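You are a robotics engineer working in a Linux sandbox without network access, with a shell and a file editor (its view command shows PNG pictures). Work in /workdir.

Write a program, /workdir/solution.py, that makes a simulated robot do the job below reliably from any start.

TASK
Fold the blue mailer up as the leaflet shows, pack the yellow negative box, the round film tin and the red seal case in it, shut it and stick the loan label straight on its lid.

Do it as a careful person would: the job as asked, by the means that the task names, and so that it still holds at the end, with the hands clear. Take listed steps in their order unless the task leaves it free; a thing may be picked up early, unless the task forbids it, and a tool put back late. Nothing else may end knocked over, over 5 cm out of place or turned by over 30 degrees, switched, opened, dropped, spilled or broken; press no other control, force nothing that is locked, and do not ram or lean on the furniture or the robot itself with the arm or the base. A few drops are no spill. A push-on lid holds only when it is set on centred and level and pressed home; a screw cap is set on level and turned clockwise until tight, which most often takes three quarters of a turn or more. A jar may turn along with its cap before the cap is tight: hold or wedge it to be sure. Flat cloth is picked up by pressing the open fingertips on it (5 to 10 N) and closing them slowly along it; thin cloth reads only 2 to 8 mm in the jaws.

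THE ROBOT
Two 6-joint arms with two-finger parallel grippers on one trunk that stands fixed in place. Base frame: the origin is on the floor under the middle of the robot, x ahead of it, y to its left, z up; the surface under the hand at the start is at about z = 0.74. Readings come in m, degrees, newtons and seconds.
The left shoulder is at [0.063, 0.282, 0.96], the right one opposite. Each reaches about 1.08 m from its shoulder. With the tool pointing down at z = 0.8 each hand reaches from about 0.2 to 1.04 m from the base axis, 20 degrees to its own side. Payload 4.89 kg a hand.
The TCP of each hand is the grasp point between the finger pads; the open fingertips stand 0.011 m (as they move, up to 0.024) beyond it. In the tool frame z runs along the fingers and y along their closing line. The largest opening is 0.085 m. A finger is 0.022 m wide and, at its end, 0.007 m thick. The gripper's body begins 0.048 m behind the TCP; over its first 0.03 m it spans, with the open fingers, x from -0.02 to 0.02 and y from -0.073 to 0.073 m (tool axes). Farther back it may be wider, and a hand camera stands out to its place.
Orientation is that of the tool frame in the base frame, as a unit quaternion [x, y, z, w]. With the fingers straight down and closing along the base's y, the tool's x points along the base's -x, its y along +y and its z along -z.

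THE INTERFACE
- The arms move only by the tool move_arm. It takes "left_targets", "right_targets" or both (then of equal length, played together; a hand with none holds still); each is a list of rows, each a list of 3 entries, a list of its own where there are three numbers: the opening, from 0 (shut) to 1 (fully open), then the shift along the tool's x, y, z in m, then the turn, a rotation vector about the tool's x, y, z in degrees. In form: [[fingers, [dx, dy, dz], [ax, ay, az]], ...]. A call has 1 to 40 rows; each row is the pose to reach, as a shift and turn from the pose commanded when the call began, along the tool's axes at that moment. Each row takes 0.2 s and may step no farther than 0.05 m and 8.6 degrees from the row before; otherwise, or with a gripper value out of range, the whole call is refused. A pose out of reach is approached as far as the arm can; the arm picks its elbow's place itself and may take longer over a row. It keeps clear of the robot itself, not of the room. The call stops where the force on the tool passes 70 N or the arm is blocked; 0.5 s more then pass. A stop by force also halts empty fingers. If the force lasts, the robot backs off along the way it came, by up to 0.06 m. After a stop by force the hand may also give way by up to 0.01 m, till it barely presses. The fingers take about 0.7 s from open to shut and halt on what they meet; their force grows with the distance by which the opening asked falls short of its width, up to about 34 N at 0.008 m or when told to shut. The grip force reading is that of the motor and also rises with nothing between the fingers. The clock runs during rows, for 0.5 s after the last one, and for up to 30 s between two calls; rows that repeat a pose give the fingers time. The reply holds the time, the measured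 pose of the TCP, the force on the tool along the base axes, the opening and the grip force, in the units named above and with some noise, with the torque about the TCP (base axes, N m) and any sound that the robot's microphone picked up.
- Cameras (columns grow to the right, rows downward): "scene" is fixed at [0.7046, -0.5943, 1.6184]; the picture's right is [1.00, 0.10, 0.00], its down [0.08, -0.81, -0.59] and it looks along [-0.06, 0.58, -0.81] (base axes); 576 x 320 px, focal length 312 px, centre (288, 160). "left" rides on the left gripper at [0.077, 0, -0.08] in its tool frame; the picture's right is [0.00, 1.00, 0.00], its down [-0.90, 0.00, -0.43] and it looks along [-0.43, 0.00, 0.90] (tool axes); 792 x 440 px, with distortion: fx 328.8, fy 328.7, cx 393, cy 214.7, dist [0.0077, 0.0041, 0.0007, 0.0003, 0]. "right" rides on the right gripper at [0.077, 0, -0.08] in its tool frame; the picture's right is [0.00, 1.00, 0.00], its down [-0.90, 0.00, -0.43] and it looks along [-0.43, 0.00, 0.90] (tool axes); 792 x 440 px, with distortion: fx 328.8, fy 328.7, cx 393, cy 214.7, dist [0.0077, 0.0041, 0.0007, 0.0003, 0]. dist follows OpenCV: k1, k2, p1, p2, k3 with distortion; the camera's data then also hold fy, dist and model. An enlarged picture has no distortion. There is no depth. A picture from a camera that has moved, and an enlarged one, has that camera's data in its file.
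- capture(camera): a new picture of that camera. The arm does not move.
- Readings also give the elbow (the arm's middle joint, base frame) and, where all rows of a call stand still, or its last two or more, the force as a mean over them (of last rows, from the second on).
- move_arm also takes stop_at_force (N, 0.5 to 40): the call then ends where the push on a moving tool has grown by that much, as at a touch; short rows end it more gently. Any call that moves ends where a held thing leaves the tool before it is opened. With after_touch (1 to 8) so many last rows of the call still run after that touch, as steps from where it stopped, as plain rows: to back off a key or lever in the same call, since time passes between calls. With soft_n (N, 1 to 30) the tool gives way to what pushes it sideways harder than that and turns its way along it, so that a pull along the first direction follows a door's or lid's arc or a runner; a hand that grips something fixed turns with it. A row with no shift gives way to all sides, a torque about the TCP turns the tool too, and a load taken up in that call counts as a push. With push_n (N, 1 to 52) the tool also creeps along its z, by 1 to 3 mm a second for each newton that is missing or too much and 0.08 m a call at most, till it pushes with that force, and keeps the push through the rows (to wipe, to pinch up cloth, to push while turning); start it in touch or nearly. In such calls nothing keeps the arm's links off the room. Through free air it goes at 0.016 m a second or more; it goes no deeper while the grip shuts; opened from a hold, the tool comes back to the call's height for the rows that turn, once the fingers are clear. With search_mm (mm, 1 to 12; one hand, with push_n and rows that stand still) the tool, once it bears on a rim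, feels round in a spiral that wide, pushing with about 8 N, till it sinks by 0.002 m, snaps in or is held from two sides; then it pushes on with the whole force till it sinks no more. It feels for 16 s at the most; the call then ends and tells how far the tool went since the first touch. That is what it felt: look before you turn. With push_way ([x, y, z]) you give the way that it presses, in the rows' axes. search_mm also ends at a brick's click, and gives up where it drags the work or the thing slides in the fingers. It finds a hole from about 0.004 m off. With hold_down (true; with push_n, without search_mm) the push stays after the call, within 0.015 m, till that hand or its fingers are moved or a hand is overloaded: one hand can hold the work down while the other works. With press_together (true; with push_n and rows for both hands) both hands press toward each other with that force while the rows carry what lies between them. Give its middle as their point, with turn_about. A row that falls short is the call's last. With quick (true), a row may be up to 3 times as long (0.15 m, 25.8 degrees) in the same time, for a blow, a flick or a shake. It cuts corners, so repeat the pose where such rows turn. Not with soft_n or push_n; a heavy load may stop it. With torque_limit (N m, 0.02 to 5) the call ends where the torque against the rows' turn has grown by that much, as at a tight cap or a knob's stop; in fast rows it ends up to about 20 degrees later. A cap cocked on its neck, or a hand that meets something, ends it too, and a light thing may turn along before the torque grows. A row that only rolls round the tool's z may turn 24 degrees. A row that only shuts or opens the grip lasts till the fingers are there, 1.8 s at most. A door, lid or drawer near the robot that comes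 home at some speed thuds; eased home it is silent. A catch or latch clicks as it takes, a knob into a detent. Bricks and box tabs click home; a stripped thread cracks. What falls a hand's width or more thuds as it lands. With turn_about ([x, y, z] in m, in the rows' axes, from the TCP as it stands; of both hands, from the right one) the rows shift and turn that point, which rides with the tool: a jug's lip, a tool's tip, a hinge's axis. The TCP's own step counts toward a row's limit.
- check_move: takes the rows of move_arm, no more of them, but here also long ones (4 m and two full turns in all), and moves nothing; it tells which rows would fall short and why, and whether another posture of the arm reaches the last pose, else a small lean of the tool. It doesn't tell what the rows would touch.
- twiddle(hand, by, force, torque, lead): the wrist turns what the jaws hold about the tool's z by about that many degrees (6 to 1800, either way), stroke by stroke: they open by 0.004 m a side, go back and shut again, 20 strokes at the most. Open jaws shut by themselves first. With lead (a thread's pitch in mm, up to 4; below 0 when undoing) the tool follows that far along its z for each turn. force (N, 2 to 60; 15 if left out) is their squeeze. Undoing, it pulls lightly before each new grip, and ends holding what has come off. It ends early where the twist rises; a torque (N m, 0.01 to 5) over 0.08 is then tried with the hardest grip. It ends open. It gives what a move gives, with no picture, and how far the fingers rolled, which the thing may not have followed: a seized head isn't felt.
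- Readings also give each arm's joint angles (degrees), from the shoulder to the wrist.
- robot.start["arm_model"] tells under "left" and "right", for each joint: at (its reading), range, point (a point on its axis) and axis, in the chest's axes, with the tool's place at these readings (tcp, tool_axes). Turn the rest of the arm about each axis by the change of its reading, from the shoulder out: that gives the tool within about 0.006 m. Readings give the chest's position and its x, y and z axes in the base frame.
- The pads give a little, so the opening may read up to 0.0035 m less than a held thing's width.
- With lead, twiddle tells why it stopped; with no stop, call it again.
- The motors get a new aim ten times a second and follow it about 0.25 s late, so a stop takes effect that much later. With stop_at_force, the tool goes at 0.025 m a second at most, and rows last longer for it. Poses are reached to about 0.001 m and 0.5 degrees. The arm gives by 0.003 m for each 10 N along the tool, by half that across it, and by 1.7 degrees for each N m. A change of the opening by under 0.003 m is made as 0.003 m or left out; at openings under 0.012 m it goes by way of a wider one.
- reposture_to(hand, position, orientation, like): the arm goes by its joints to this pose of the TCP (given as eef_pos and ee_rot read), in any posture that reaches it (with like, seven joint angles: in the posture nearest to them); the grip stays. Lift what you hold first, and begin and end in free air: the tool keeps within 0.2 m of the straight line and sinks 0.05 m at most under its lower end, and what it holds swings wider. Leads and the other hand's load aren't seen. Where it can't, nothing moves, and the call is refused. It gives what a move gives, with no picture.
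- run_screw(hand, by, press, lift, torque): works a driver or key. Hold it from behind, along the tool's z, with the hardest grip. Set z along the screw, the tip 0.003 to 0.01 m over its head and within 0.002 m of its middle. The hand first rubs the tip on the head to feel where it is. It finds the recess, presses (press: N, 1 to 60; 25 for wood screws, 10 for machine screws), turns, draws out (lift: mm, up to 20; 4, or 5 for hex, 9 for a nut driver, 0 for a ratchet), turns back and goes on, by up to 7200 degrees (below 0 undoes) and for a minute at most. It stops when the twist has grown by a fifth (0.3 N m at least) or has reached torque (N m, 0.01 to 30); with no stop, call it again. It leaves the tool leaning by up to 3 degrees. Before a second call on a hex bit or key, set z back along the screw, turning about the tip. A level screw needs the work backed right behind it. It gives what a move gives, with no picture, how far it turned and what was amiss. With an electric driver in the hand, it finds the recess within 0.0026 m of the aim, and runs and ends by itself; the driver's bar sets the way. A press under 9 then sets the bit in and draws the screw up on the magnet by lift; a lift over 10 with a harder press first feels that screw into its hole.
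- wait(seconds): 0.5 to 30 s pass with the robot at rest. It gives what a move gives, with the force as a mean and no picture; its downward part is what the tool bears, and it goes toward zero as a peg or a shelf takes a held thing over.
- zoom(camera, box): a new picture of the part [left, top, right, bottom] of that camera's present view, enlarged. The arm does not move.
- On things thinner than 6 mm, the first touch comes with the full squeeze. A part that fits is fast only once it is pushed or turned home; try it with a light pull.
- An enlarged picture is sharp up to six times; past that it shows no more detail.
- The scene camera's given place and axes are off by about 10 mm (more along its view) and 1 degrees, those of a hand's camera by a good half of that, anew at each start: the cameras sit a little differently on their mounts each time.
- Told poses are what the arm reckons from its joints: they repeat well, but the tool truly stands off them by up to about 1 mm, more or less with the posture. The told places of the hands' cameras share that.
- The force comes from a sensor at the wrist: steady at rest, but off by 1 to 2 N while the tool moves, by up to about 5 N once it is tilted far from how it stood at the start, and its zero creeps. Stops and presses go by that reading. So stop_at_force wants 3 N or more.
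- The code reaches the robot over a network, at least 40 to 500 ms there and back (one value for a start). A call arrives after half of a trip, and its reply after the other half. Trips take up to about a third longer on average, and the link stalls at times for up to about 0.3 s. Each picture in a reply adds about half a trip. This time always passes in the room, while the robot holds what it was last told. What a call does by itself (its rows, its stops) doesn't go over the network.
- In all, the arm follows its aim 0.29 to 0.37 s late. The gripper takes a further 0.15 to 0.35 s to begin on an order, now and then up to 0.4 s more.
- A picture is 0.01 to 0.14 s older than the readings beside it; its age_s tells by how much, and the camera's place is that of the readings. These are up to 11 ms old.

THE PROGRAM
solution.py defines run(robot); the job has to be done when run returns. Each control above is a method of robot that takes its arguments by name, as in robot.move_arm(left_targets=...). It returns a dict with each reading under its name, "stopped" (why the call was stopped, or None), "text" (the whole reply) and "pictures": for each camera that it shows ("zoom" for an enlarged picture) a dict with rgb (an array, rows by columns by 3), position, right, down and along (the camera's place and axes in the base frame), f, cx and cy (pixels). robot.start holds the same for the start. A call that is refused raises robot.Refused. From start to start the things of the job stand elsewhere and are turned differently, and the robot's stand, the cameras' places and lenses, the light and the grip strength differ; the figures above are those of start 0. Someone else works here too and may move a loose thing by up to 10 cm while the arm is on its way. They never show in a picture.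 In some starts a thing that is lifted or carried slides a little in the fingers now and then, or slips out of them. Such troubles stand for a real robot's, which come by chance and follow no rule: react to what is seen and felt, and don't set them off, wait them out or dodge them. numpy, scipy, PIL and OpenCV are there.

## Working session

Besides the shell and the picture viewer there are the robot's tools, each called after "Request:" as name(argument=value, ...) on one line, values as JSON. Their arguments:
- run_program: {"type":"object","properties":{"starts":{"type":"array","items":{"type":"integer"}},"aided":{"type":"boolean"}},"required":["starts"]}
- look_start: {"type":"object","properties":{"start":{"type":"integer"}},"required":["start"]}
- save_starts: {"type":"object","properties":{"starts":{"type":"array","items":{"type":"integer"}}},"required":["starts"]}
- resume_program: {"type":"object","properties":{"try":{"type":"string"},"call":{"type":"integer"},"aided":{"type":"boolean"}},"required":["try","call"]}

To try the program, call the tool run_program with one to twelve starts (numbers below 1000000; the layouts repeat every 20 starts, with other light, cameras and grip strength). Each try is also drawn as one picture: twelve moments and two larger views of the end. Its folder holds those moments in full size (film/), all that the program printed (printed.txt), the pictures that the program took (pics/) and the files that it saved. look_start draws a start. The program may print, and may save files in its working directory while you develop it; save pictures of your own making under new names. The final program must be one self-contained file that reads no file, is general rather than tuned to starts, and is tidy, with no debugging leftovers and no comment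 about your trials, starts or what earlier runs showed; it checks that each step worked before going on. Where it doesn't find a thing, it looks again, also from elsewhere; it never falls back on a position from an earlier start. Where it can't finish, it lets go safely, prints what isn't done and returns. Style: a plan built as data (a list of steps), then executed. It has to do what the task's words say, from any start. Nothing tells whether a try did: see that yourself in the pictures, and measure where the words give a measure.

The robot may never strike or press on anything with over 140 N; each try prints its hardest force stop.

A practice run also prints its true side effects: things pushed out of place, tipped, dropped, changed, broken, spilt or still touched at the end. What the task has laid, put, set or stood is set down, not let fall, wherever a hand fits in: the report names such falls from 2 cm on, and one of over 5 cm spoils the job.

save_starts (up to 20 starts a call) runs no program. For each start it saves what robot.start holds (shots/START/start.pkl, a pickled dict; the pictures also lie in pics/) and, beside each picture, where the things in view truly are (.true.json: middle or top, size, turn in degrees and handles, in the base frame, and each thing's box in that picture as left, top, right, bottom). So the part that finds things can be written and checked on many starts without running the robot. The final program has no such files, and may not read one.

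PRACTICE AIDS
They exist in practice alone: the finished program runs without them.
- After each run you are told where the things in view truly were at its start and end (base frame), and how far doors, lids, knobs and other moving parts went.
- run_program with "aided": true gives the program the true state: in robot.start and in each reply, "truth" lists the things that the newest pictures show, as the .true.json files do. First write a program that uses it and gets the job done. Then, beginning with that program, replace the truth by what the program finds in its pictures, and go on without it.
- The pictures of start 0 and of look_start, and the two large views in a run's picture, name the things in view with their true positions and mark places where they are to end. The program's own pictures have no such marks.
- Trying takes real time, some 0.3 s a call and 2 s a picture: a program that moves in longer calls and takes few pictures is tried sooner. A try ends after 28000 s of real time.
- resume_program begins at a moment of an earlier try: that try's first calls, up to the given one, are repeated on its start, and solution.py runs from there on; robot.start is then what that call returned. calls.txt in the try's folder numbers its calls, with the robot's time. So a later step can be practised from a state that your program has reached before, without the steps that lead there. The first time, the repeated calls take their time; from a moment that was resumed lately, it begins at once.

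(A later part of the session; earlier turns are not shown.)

```bash
cd /workdir; cat src/3_sight.py
```

```text
# ------------------------------------------------------------------------------------------------------------- sight

class View:
    """A hand camera's picture, freed of distortion. `clear` leaves out the fingers, unless what they hold is wanted."""

    def __init__(self, hand, picture, opening, mount, holding=False):
        self.hand = hand
        self.focal = vec(picture['f'], picture.get('fy', picture['f']))
        self.centre = vec(picture['cx'], picture['cy']) - .5
        lens = np.array([[self.focal[0], 0, self.centre[0]], [0, self.focal[1], self.centre[1]], [0, 0, 1]])
        rows, columns = picture['rgb'].shape[:2]
        u, v = cv2.initUndistortRectifyMap(lens, vec(*picture.get('dist', [0] * 5)), None, lens, (columns, rows), cv2.CV_32F)
        self.rgb = cv2.remap(np.float32(picture['rgb']), u, v, cv2.INTER_LINEAR, borderMode=cv2.BORDER_REPLICATE)
        self.told = 1000 * vec(*picture['position']), np.array([picture[k] for k in ('right', 'down', 'along')], float)
        self.remount(mount)
        x, y = np.meshgrid(abs(np.arange(columns) - self.centre[0]), np.arange(rows) - self.centre[1])
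        x, y = x / self.focal[0], y / self.focal[1] - .12
        self.clear = (y < 0) | (x > .47 + 1.4 * y) | ((x < .25 * opening - .03) & (y < .48)) | holding
        self.clear &= (u > 3) & (u < columns - 4) & (v > 3) & (v < rows - 4)

    def remount(self, mount):
        """Corrects the told place of the camera by a shift and a turn along its own axes."""
        position, axes = self.told
        self.position = position + mount[:3] @ axes
        self.axes = Rotation.from_rotvec(np.radians(mount[3:])).as_matrix() @ axes

    def project(self, points):
        local = (points - self.position) @ self.axes.T
        return self.centre + self.focal * local[..., :2] / np.maximum(local[..., 2:], 20)

    def rays(self, pixels):
        return np.c_[(pixels - self.centre) / self.focal, np.ones(len(pixels))] @ self.axes


def sample(image, pixels):
    pixels = np.float32(pixels)
    return cv2.remap(np.float32(image), pixels[..., 0], pixels[..., 1], cv2.INTER_LINEAR)


def first_met(view, pixels, solids):
    """For each pixel: whether it should show the colour of the solids, and the depth of what it shows."""
    rays = view.rays(pixels)
    depth, coloured = np.full(len(rays), np.inf), np.zeros(len(rays), bool)
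    for prism, R, t in solids:
        slope = rays @ R @ prism.normals.T
        crossing = (prism.offsets - prism.normals @ ((view.position - t) @ R)) / np.where(slope == 0, 1e-9, slope)
        entry = np.where(slope < 0, crossing, -np.inf)
        near = entry.max(1)
        met = (near > 0) & (near < np.where(slope < 0, np.inf, crossing).min(1)) & (near < depth)
        depth[met], coloured[met] = near[met], prism.coloured[entry[met].argmax(1)]
    return coloured, depth


Edges = namedtuple('Edges', 'solid marks normals found expected')


def find_edges(view, colour, solids, reach):
    """Finds, within `reach` pixels, the visible borders of the solids' colour, which is where `colour` is above 0."""
    solid = np.concatenate([[k] * len(prism.marks) for k, (prism, _, _) in enumerate(solids)])
    marks = np.vstack([prism.marks for prism, _, _ in solids])
    points = np.vstack([prism.marks @ R.T + t for prism, R, t in solids])
    pixels = view.project(points)
    along = view.project(points + np.vstack([prism.tangents @ R.T for prism, R, _ in solids])) - pixels
    along /= np.linalg.norm(along, axis=1, keepdims=True) + 1e-9
    normals = along[:, ::-1] * [1, -1]
    shown, depth = first_met(view, np.vstack([pixels + k * normals for k in (-1.2, -.1, .1, 1.2)]), solids)
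    shown, depth = shown.reshape(4, -1), depth.reshape(4, -1)[1:3].min(0)
    border = (shown[0] == shown[1]) & (shown[1] != shown[2]) & (shown[2] == shown[3])
    border &= abs(depth - (points - view.position) @ view.axes[2]) < 2
    border &= sample(view.clear, pixels[None])[0] > .99
    normals[shown[2]] *= -1
    solid, marks, pixels, along, normals = (part[border] for part in (solid, marks, pixels, along, normals))
    if not border.any():
        return Edges(solid, marks, normals, pixels, 0)
    steps = np.arange(-reach - 2, reach + 2.1, .5)
    line = pixels[:, None] + steps[:, None] * normals[:, None]
    profile = sum(sample(colour, line + k * along[:, None]) for k in (-1.3, 0, 1.3)) / 3
    drop = profile[:, 2:-6] - profile[:, 6:-2]
    inside, outside = profile[:, :-8], np.minimum(profile[:, 6:-2], profile[:, 8:])
    worth = drop * (inside > 3) * (outside < .4 * inside) * (1 - .5 * (steps[4:-4] / reach) ** 2)
    rows, best = np.arange(len(pixels)), worth.argmax(1).clip(1, drop.shape[1] - 2)
    before, peak, after = (drop[rows, best + k] for k in (-1, 0, 1))
    offset = steps[4:-4][best] + .5 * ((before - after) / np.minimum(2 * (before - 2 * peak + after), -1e-6)).clip(-1, 1)
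    good = worth[rows, best] > 6
    return Edges(solid[good], marks[good], normals[good], (pixels + offset[:, None] * normals)[good], len(pixels))


def fit_edges(views, colours, model, values, spreads, reaches=(8, 4, 2.5, 2.5)):
    """Adjusts `values` so that the solids `model(values)` meet the colour's borders in the views.

    Gives the values and the share of the expected border that was met.
    """
    first = values = vec(*values)
    for reach in reaches:
        edges = [find_edges(view, colour, model(values), reach) for view, colour in zip(views, colours)]

        def misses(trial):
            _, R, t = zip(*model(trial))
            R, t = np.array(R), np.array(t)
            return np.concatenate([
                ((view.project(np.einsum('nij,nj->ni', R[e.solid], e.marks) + t[e.solid]) - e.found) * e.normals).sum(1)
                for view, e in zip(views, edges)])

        def cost(trial):
            miss = misses(trial) / (reach / 4)
            return np.r_[np.sign(miss) * np.sqrt(np.log1p(miss ** 2)) * reach / 4, (trial - first) / spreads]
        values = least_squares(cost, values, max_nfev=12, ftol=1e-3).x
    return values, (abs(misses(values)) < 1.2).sum() / max(1, sum(e.expected for e in edges))


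def drawn(view, solids):
    """The picture, 1 for their colour and 0 for the rest, that the solids should give."""
    image = np.zeros(view.clear.shape, np.float32)
    placed = [(prism, prism.corners @ R.T + t, (view.position - t) @ R) for prism, R, t in solids]
    for prism, corners, eye in sorted(placed, key=lambda entry: entry[1][:, 2].mean()):
        pixels, n = np.int32(view.project(corners) * 8), prism.sides
        for k in np.flatnonzero(prism.normals @ eye > prism.offsets)[::-1]:
            face = pixels[[k, (k + 1) % n, (k + 1) % n + n, k + n]] if k < n else pixels[(k - n) * n:][:n]
            cv2.fillConvexPoly(image, face, float(prism.coloured[k]), shift=3)
    return image


def match(views, evidence, shapes, around, radius, yaws, cell):
    """Where on the level of `around` a pattern best fits; gives (x, y, yaw) and a score of 1 at most.

    `evidence(view)` runs from -1 to 1. `shapes` are convex outlines, each with the evidence it asks for, one over the other.
    """
    half = int(max(np.linalg.norm(outline, axis=1).max() for outline, _ in shapes) / cell) + 1
    ticks = np.arange(-(radius // cell) - half, radius // cell + half + 1) * cell
    x, y = np.meshgrid(around[0] + ticks, around[1] + ticks, indexing='ij')
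    level = np.dstack([x, y, 0 * x + around[2]])
    seen = sum(sample(evidence(view) * view.clear, view.project(level)) for view in views)
    count = sum(sample(view.clear, view.project(level)) for view in views)
    seen, count = seen / np.maximum(count, 1), np.minimum(count, 1)
    best = None, 0
    for yaw in yaws:
        pattern = np.zeros((2 * half + 1,) * 2, np.float32)
        for outline, weight in shapes:
            corners = (np.array(outline) @ turn_z(yaw)[:2, :2].T)[:, ::-1] / cell + half
            cv2.fillConvexPoly(pattern, np.int32(corners * 8), weight, shift=3)
        pattern /= abs(pattern).sum()
        scores = cv2.matchTemplate(seen, pattern, cv2.TM_CCORR)
        scores /= np.maximum(cv2.matchTemplate(count, abs(pattern), cv2.TM_CCORR), .6) ** .7
        row, column = np.unravel_index(scores.argmax(), scores.shape)
        if scores[row, column] > best[1]:
            best = vec(x[row + half, 0], y[0, column + half], yaw), scores[row, column]
    return best


# ------------------------------------------------------------------------------------------------- seeing the mailer

GOOD_FIT = .6


def blue(view):
    return view.rgb[..., 2] - 1.25 * view.rgb[..., 0]


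def blue_evidence(view):
    """1 where the picture shows the mailer's blue, -1 where it shows anything else, its cut edges included."""
    smooth = cv2.GaussianBlur(view.rgb, (0, 0), .6)
    hue = (smooth[..., 2] - smooth[..., 0]) / (smooth.sum(-1) + 10)
    level = np.maximum(cv2.dilate(hue, np.ones((7, 7))), .34)
    return np.clip((hue / level - .525) / .175, -1, 1)


class Mailer:
    """Where the mailer stands and how far its creases are bent."""

    PLACE = ('x', 'y', 'yaw')

    def __init__(self, place, bends):
        self.place, self.bends = vec(*place), dict(bends)
        self.bends.update({side + part: 90. for side in 'LR' if self.rolled(side) for part in ('top', 'inner')})

    def __getitem__(self, key):
        return self.bends[key] if key in self.bends else self.place[self.PLACE.index(key)]

    def changed(self, changes):
        return Mailer([changes.get(key, self[key]) for key in self.PLACE],
                      {name: changes.get(name, bend) for name, bend in self.bends.items()})

    def frame(self, mirror=False):
        return Frame(*self.place, mirror=mirror)

    def rolled(self, side):
        """An outer wall only stays upright when the inner one is rolled over the ears."""
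        return self[side + 'outer'] > 82

    def showing(self):
        """The panels that aren't shut away under others."""
        return [name for name in PANELS if not ('ear' in name and self.rolled(name[0]))
                and not ('wing' in name and self['lid'] > 80)]

    def solids(self, names=None):
        frame = self.frame()
        places = folded(self.bends, frame.R, frame.origin)
        return [(PRISMS[name], *places[name]) for name in names or self.showing()]


def find_blank(views):
    shapes = [(panel.outline, 1.) for panel in PANELS.values()]
    place, score = match(views, blue_evidence, shapes, (620, 0, TABLE), 400, range(-180, 180, 3), 5)
    return Mailer(place, {name: 0. for name in PANELS if name != 'floor'}) if score > .5 else None


def calibrate(views, mailer):
    """Fits both cameras' mounts together with the flat mailer's place; gives the mailer, the mounts and the fit."""
    def mounts(values):
        return {'left': values[3:9], 'right': values[9:15]}

    def model(values):
        for view in views:
            view.remount(mounts(values)[view.hand])
        return Mailer(values[:3], mailer.bends).solids()
    spreads = vec(50, 50, 20, *[4, 4, 8, .6, .6, .6] * 2)
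    values, fit = fit_edges(views, [blue(view) for view in views], model, np.r_[mailer.place, np.zeros(12)], spreads,
                            (20, 12, 8, 4, 2.5, 2.5))
    return Mailer(values[:3], mailer.bends), mounts(values), fit


def track(views, before, expected):
    """The mailer as the views show it, after a step that should have brought about `expected`; and the fit."""
    colours = [blue(view) for view in views]
    weights = [blue_evidence(view) * view.clear for view in views]

    def cover(mailer):
        solids = mailer.solids()
        return sum(float(np.vdot(drawn(view, solids), weight)) for view, weight in zip(views, weights))

    def scan(mailer, ways, amounts):
        """The best of the changes along `ways`; of equal ones, the smallest."""
        options = [(mailer.changed({key: mailer[key] + way * amount for key, way in ways.items()}), amount)
                   for amount in amounts]
        return max(options, key=lambda option: cover(option[0]) - .5 * abs(option[1]))[0]

    def polish(mailer):
        names = mailer.showing()
        keys = [*Mailer.PLACE, *names[1:]]
        spreads = vec(*(10 if key in Mailer.PLACE or key in expected else 3 for key in keys))
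        values, fit = fit_edges(views, colours, lambda trial: mailer.changed(dict(zip(keys, trial))).solids(names),
                                [mailer[key] for key in keys], spreads, (6, 3, 2.5))
        return mailer.changed(dict(zip(keys, values))), fit

    def bend(mailer, names, stride):
        """Scans those creases, each alone and against the next one on, over their whole range or only nearby."""
        for name in [name for name in PANELS if name in names]:
            whole = np.r_[0, np.arange(-60, 125, 6) - mailer[name]]
            mailer = scan(mailer, {name: 1}, whole if stride == 6 else stride * np.arange(-4, 5))
            for child, panel in PANELS.items():
                if child in names and panel.parent == name and panel.outward == PANELS[name].outward:
                    mailer = scan(mailer, {name: 1, child: -1}, stride * np.arange(-4, 5))
        return mailer

    def settle(mailer, strides, loose):
        for stride in strides:
            for key in Mailer.PLACE:
                mailer = scan(mailer, {key: .5 if key == 'yaw' else 1}, stride * np.arange(-3, 4))
        return polish(bend(bend(mailer, loose, 6), {*loose, 'back', 'lid', 'flap'}, 1.5))

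    guess = max(before.changed(expected), before, key=cover)
    mailer, fit = settle(guess, (4, 2), expected)
    if fit < .82:
        mailer, fit = max((mailer, fit), settle(mailer, (2,), {'back', 'lid', 'flap', *expected}), key=lambda result: result[1])
    if fit < GOOD_FIT:
        afar = (settle(start, (30, 20, 12, 8, 4, 2), expected) for start in (before.changed(expected), before))
        mailer, fit = max((mailer, fit), *afar, key=lambda result: cover(result[0]))
    return mailer, fit


# ----------------------------------------------------------------------------------------------- seeing other things

def channels(view):
    return np.moveaxis(view.rgb, -1, 0)


def yellow(view):
    r, g, b = channels(view)
    return np.minimum(r, g) - 2.1 * b - 8


def red(view):
    r, g, b = channels(view)
    return r - 1.9 * np.maximum(g, b) - 5


def green(view):
    r, g, b = channels(view)
    return g - 1.12 * np.maximum(r, b)


def silver(view):
    return np.minimum(view.rgb.min(-1) - .76 * view.rgb.max(-1), .3 * (view.rgb.max(-1) - 70))


def bright(view):
    white = view.rgb[..., 2]
    return white - .7 * np.maximum(cv2.dilate(cv2.blur(white, (3, 3)), np.ones((25, 25))), 70)


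def paper(view):
    r, g, b = channels(view)
    return np.minimum(np.minimum(b - .76 * r, r - .76 * b), .5 * bright(view))


def circle(diameter):
    return [(diameter / 2 * cos(angle), diameter / 2 * sin(angle)) for angle in range(0, 360, 15)]


def plate(length, width, ring):
    """The pattern of a rectangle of one colour on a ground of another."""
    return [(rectangle(length + 2 * ring, width + 2 * ring), -1.), (rectangle(length, width), 1.)]


# A thing is found by the pattern of its colour, and then placed exactly by the outline of its bright part.
Look = namedtuple('Look', 'colour shapes bright_part yaws')
HALF_TURN = range(-90, 90, 5)
YELLOW_BOX = Look(yellow, plate(105, 48, 4) + [(rectangle(80, 30), -.5)], rectangle(80, 29.5), HALF_TURN)
RED_CASE = Look(red, plate(70, 46, 4) + [(rectangle(54, 28), -.5)], rectangle(54, 28.5), HALF_TURN)
TIN = Look(silver, [(circle(74), -1.), (circle(56), 1.)], circle(56), [0])
TIN_STICKER = Look(paper, plate(36.5, 18.5, 8), rectangle(36.5, 18.5), HALF_TURN)
FELT = Look(green, plate(138, 238, 15) + [(rectangle(110, 215), .15)], None, HALF_TURN)
LABEL = Look(paper, plate(92, 114, 16), rectangle(92, 114), HALF_TURN)
FEEDER_TOP = TABLE + 75


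def locate(views, look, around, radius):
    """A thing whose top is level with `around`, as a frame on the middle of that top; None if it isn't there."""
    def evidence(view):
        return np.tanh(look.colour(view) / (.02 * view.rgb.sum(-1) + 2))
    place, score = match(views, evidence, look.shapes, around, radius, look.yaws, 2)
    if score < .45:
        return None
    if look.bright_part:
        prism = Prism(look.bright_part, .1)
        place, _ = fit_edges(views, [bright(view) for view in views],
                             lambda trial: [(prism, turn_z(trial[2]), vec(*trial[:2], around[2]))], place, vec(5, 5, 5))
    return Frame(*place, around[2])


def locate_label(views, around, radius):
    """The label on its feeder; its X runs from its free edge toward the feeder's dark top."""
    label = locate(views, LABEL, around, radius)
    if label:
        patch = np.dstack(np.meshgrid(np.arange(54, 86, 4), np.arange(-40, 41, 8), [0]))

        def warmth(yaw):
            pixels = views[0].project(Frame(*label.origin[:2], yaw, around[2])(patch))
            return np.median(sample(views[0].rgb[..., 0] - views[0].rgb[..., 2], pixels))
        label = Frame(*label.origin[:2], wrap(min(label.yaw, label.yaw + 180, key=warmth)), around[2])
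    return label
```

```bash
cd /workdir; cat src/4_job.py
```

```text
# ------------------------------------------------------------------------------------------- what is known of the job

PARKED = looking((-20, 0, 60), 440, 270, 38)
LOOKOUTS = ((640, 330), (760, 300), (500, 330), (640, 480), (640, 80))


class Job:
    """The arms, the cameras and all that they have found."""

    def __init__(self, robot):
        self.robot, self.rig = robot, Rig(robot)
        self.mounts = {hand: np.zeros(6) for hand in HANDS}
        self.mailer = self.tray = self.feeder = self.depth = None
        self.views, self.finished, self.tries = [], set(), 0

    def view(self, hand, holding=False):
        picture = self.robot.capture(camera=hand)['pictures'][hand]
        return View(hand, picture, self.rig.width(hand) / FULL_OPENING, self.mounts[hand], holding)

    def park(self):
        """Both hands go up beside the mailer, from where their cameras see all of it."""
        x, y, yaw = self.mailer.place
        self.rig.glide({hand: Frame(x, y, np.clip(yaw, -15, 15), mirror=hand == 'left')(PARKED) for hand in HANDS})

    def look(self, expected):
        """Finds the mailer anew, after a step that should have left its place and creases as in `expected`."""
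        for _ in range(2):
            self.park()
            self.views = [self.view(hand) for hand in HANDS]
            before = self.mailer
            self.mailer, fit = track(self.views, before, expected)
            if fit >= GOOD_FIT and np.linalg.norm(self.mailer.place - before.place) < 150:
                return
        raise Hitch('the mailer is not to be made out')

    def in_place(self, hand):
        """Whether that hand's camera shows the mailer where it was last seen."""
        view = self.view(hand)
        expected = cv2.dilate(drawn(view, self.mailer.solids()), np.ones((41, 41))) > 0
        seen = (blue_evidence(view) > .5) & view.clear
        return (seen & ~expected).sum() < .04 * seen.sum() + 1500

    def confirm(self, hand):
        if not self.in_place(hand):
            raise Hitch('the mailer has been moved')

    def search(self, hand, finder, height, last=None):
        """Looks for a thing where it was last seen and then all over that hand's side, and then from straight above."""
        sign = 1 if hand == 'left' else -1
        spots = [(x, sign * y) for x, y in LOOKOUTS]
        for x, y in ([last.origin[:2]] if last else []) + spots:
            found = Frame(x, y, 0, height)
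            for distance, radius in ((430, 260), (330, 60)):
                self.rig.glide({hand: looking(found.origin, distance, 180 - 50 * sign, 8)})
                found = finder([self.view(hand)], found.origin, radius)
                if not found:
                    break
            else:
                return found
        raise Hitch('a thing is not to be found')

    def obstacles(self):
        """What stands beside the mailer, as (frame, middle, half size, height)."""
        return [(self.tray, (0, 0), (76, 126), 24), (self.feeder, (24, 0), (70, 60), 76)]

    def retreat(self):
        """Lets go of the mailer and lifts the hands clear."""
        for hand in HANDS:
            if self.rig.width(hand) > 1.5 and self.rig.grip(hand) > 5:
                self.rig.play({hand: self.rig.aim[hand]._replace(g=min(1., self.rig.width(hand) / FULL_OPENING + .2))}, settle=4)
        for hand in HANDS:
            pose = self.rig.measured(hand)
            if pose.p[2] < TABLE + 250:
                back = shifted(pose, -25 * pose.R[:, 2])
                self.rig.play({hand: [back, shifted(back, (TABLE + 275 - back.p[2]) * UP)]}, step=15)


def survey(job):
    """Finds the flat mailer, the tray and the label, and checks the cameras' mounts against the mailer's outline."""
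    job.mounts = {hand: np.zeros(6) for hand in HANDS}
    x = (640, 520, 760)[job.tries % 3]
    job.rig.glide({'left': looking((x, 210, TABLE), 500, 180, 5), 'right': looking((x, -210, TABLE), 500, 180, 5)})
    views = [job.view(hand) for hand in HANDS]
    job.mailer = find_blank(views)
    if not job.mailer:
        raise Hitch('the mailer is not to be found')
    job.park()
    mailer, mounts, fit = calibrate(views + [job.view(hand) for hand in HANDS], job.mailer)
    if fit < .7:
        job.mailer = None
        raise Hitch('the pictures of the mailer disagree')
    job.mailer, job.mounts = mailer, mounts
    job.tray = job.search('left', lambda views, *where: locate(views, FELT, *where), TABLE + 5)
    job.feeder = job.search('right', locate_label, FEEDER_TOP)
    ends = mailer.frame()(low_points(mailer))[:, 0]
    job.depth = min(ends.min(), job.tray(np.c_[rectangle(150, 250), np.zeros(4)])[:, 0].min()), ends.max()
    job.finished.add('survey')


# ------------------------------------------------------------------------------------------------------- making room

# What a step needs: the points that the hands sweep, the farthest point they work at, and the least and greatest x.
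Room = namedtuple('Room', 'swept farthest xs')
ARM_BASES = np.array([(60, 420), (60, -420)])
REACH = 890
ON_FLOOR = against((-8, 55, BOARD), lean(90, 20, 90))
HOLDERS = [(x, y, 60) for x in (-32, 16) for y in (-195, 195)]  # the cameras of hands that bear on the mailer


def low_points(mailer):
    """The mailer's outline, once as low as the tray and once as low as the feeder."""
    places = folded(mailer.bends)
    points = np.vstack([np.vstack([PRISMS[name].corners, PRISMS[name].marks]) @ R.T + t for name, (R, t) in places.items()])
    points = points[np.argsort(-np.hypot(points[:, 0], points[:, 1]))]
    layers = [points[points[:, 2] < height] for height in (32, 84)]
    return np.unique(np.vstack([layer[np.unique(np.degrees(np.arctan2(layer[:, 1], layer[:, 0])) // 3, return_index=True)[1]]
                                for layer in layers]), axis=0)


def set_out(places, points):
    """The x and y in the room of points of the mailer's frame, for each of many places of the mailer."""
    places, points = np.float32(places), np.float32(points)
    turn = np.radians(places[:, 2:])
    return (places[:, :1] + np.cos(turn) * points[:, 0] - np.sin(turn) * points[:, 1],
            places[:, 1:2] + np.sin(turn) * points[:, 0] + np.cos(turn) * points[:, 1])


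def clearance(job, places, points):
    least = np.full(len(places), 100.)
    for frame, middle, half, height in job.obstacles():
        seen = np.c_[frame.local(np.c_[places[:, :2], 0 * least])[:, :2] - middle, places[:, 2] - frame.yaw]
        along, across = (abs(part) - size for part, size in zip(set_out(seen, points[points[:, 2] < height + 8]), half))
        least = np.minimum(least, np.maximum(np.maximum(along, across), .707 * (along + across)).min(1, initial=100))
    return least


def lacks(job, places, room):
    """By how much the mailer at these places misses each thing that a step needs; below 0 it has that much to spare."""
    points = np.vstack([low_points(job.mailer), HOLDERS, np.reshape(room.swept, (-1, 3))])
    x, y = set_out(places, [*rectangle(123, 217), room.farthest])
    reach = np.hypot(x[:, 4:] - ARM_BASES[:, 0], y[:, 4:] - ARM_BASES[:, 1]).min(1)
    return np.array([3 - clearance(job, places, points), job.depth[0] - 10 - x[:, :4].min(1), x[:, 4] - job.depth[1] - 50,
                     reach - REACH, room.xs[0] - places[:, 0], places[:, 0] - room.xs[1], 4 * (abs(places[:, 2]) - 15)])


def best_place(job, rooms):
    """A place that the mailer can be dragged straight to, which suits the first of `rooms` and if possible the later ones."""
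    now = job.mailer.place
    grid = np.meshgrid(np.arange(*rooms[0].xs, 8.) + 5, np.arange(-220, 240, 5.), np.arange(-12, 13, 4.))
    places = np.stack(grid, -1).reshape(-1, 3)
    lack = lacks(job, places, rooms[0])
    cost = (20 * (lack + 4).clip(0) + 3 * (lack + 14).clip(0)).sum(0)
    cost += abs(places[:, 2]) + .05 * abs(places[:, 0] - 580) + .03 * np.linalg.norm(places - now, axis=1)
    order = np.argsort(cost)[:2000]
    places, cost = places[order], cost[order]
    for room in rooms[1:]:
        cost += np.minimum((lacks(job, places, room) + 6).clip(0).sum(0), 25)
    points = np.vstack([low_points(job.mailer), HOLDERS])
    free = min(clearance(job, now[None], points)[0], 5)
    for share in np.linspace(.1, 1, 10):
        cost += 30 * (free - clearance(job, now + share * (places - now), points)).clip(0)
    return places[cost.argmin()]


def dragging(mailer, side):
    """Where a finger bears to drag the mailer: far out, or it would not turn it. The pose is that of the left side."""
    if 8 < mailer[side + 'outer'] and not mailer.rolled(side):
        return ON_FLOOR
    return tip_at((-8, 105, RIM) if mailer.rolled(side) else (-8, 145, BOARD), lean(90, 0, 90))


def drag(job, goal):
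    """Slides the mailer over the table under two fingers; they go a little farther, since they creep on the card."""
    rig, start = job.rig, job.mailer.place
    goal = start + 1.08 * (goal - start)
    poses = {hand: dragging(job.mailer, side) for hand, side in zip(HANDS, 'LR')}

    def both(places, *offsets):
        return {hand: [Frame(*place, mirror=hand == 'right')(shifted(pose, vec(*offset))) for place in places for offset in offsets]
                for hand, pose in poses.items()}
    rig.glide(both([start], (-25, 15, 90)))
    job.confirm('left')
    rig.glide(both([start], (-5, 3, 20), (0, 0, 6)), step=20)
    for hand, pose in poses.items():
        poses[hand] = shifted(pose, (rig.feel(hand, -14 * UP).p[2] - TABLE - pose.p[2]) * UP)
    rig.go(both([start], (0, 0, -4)), settle=1)
    rig.go(both(np.linspace(start, goal, 9)[1:], (0, 0, -4)), step=10, settle=1)
    rig.glide(both([goal], (0, 0, 12), (-25, 15, 90)), step=20)


def make_room(job, rooms):
    last = np.inf
    for _ in range(4):
        place = job.mailer.place
        if lacks(job, place[None], rooms[0]).max() <= 0 or np.linalg.norm(place - last) < 3:
            return
        goal, last = best_place(job, rooms), place
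        if np.linalg.norm(goal - place) < 5:
            return
        drag(job, goal)
        job.look(dict(zip(Mailer.PLACE, goal)))
```

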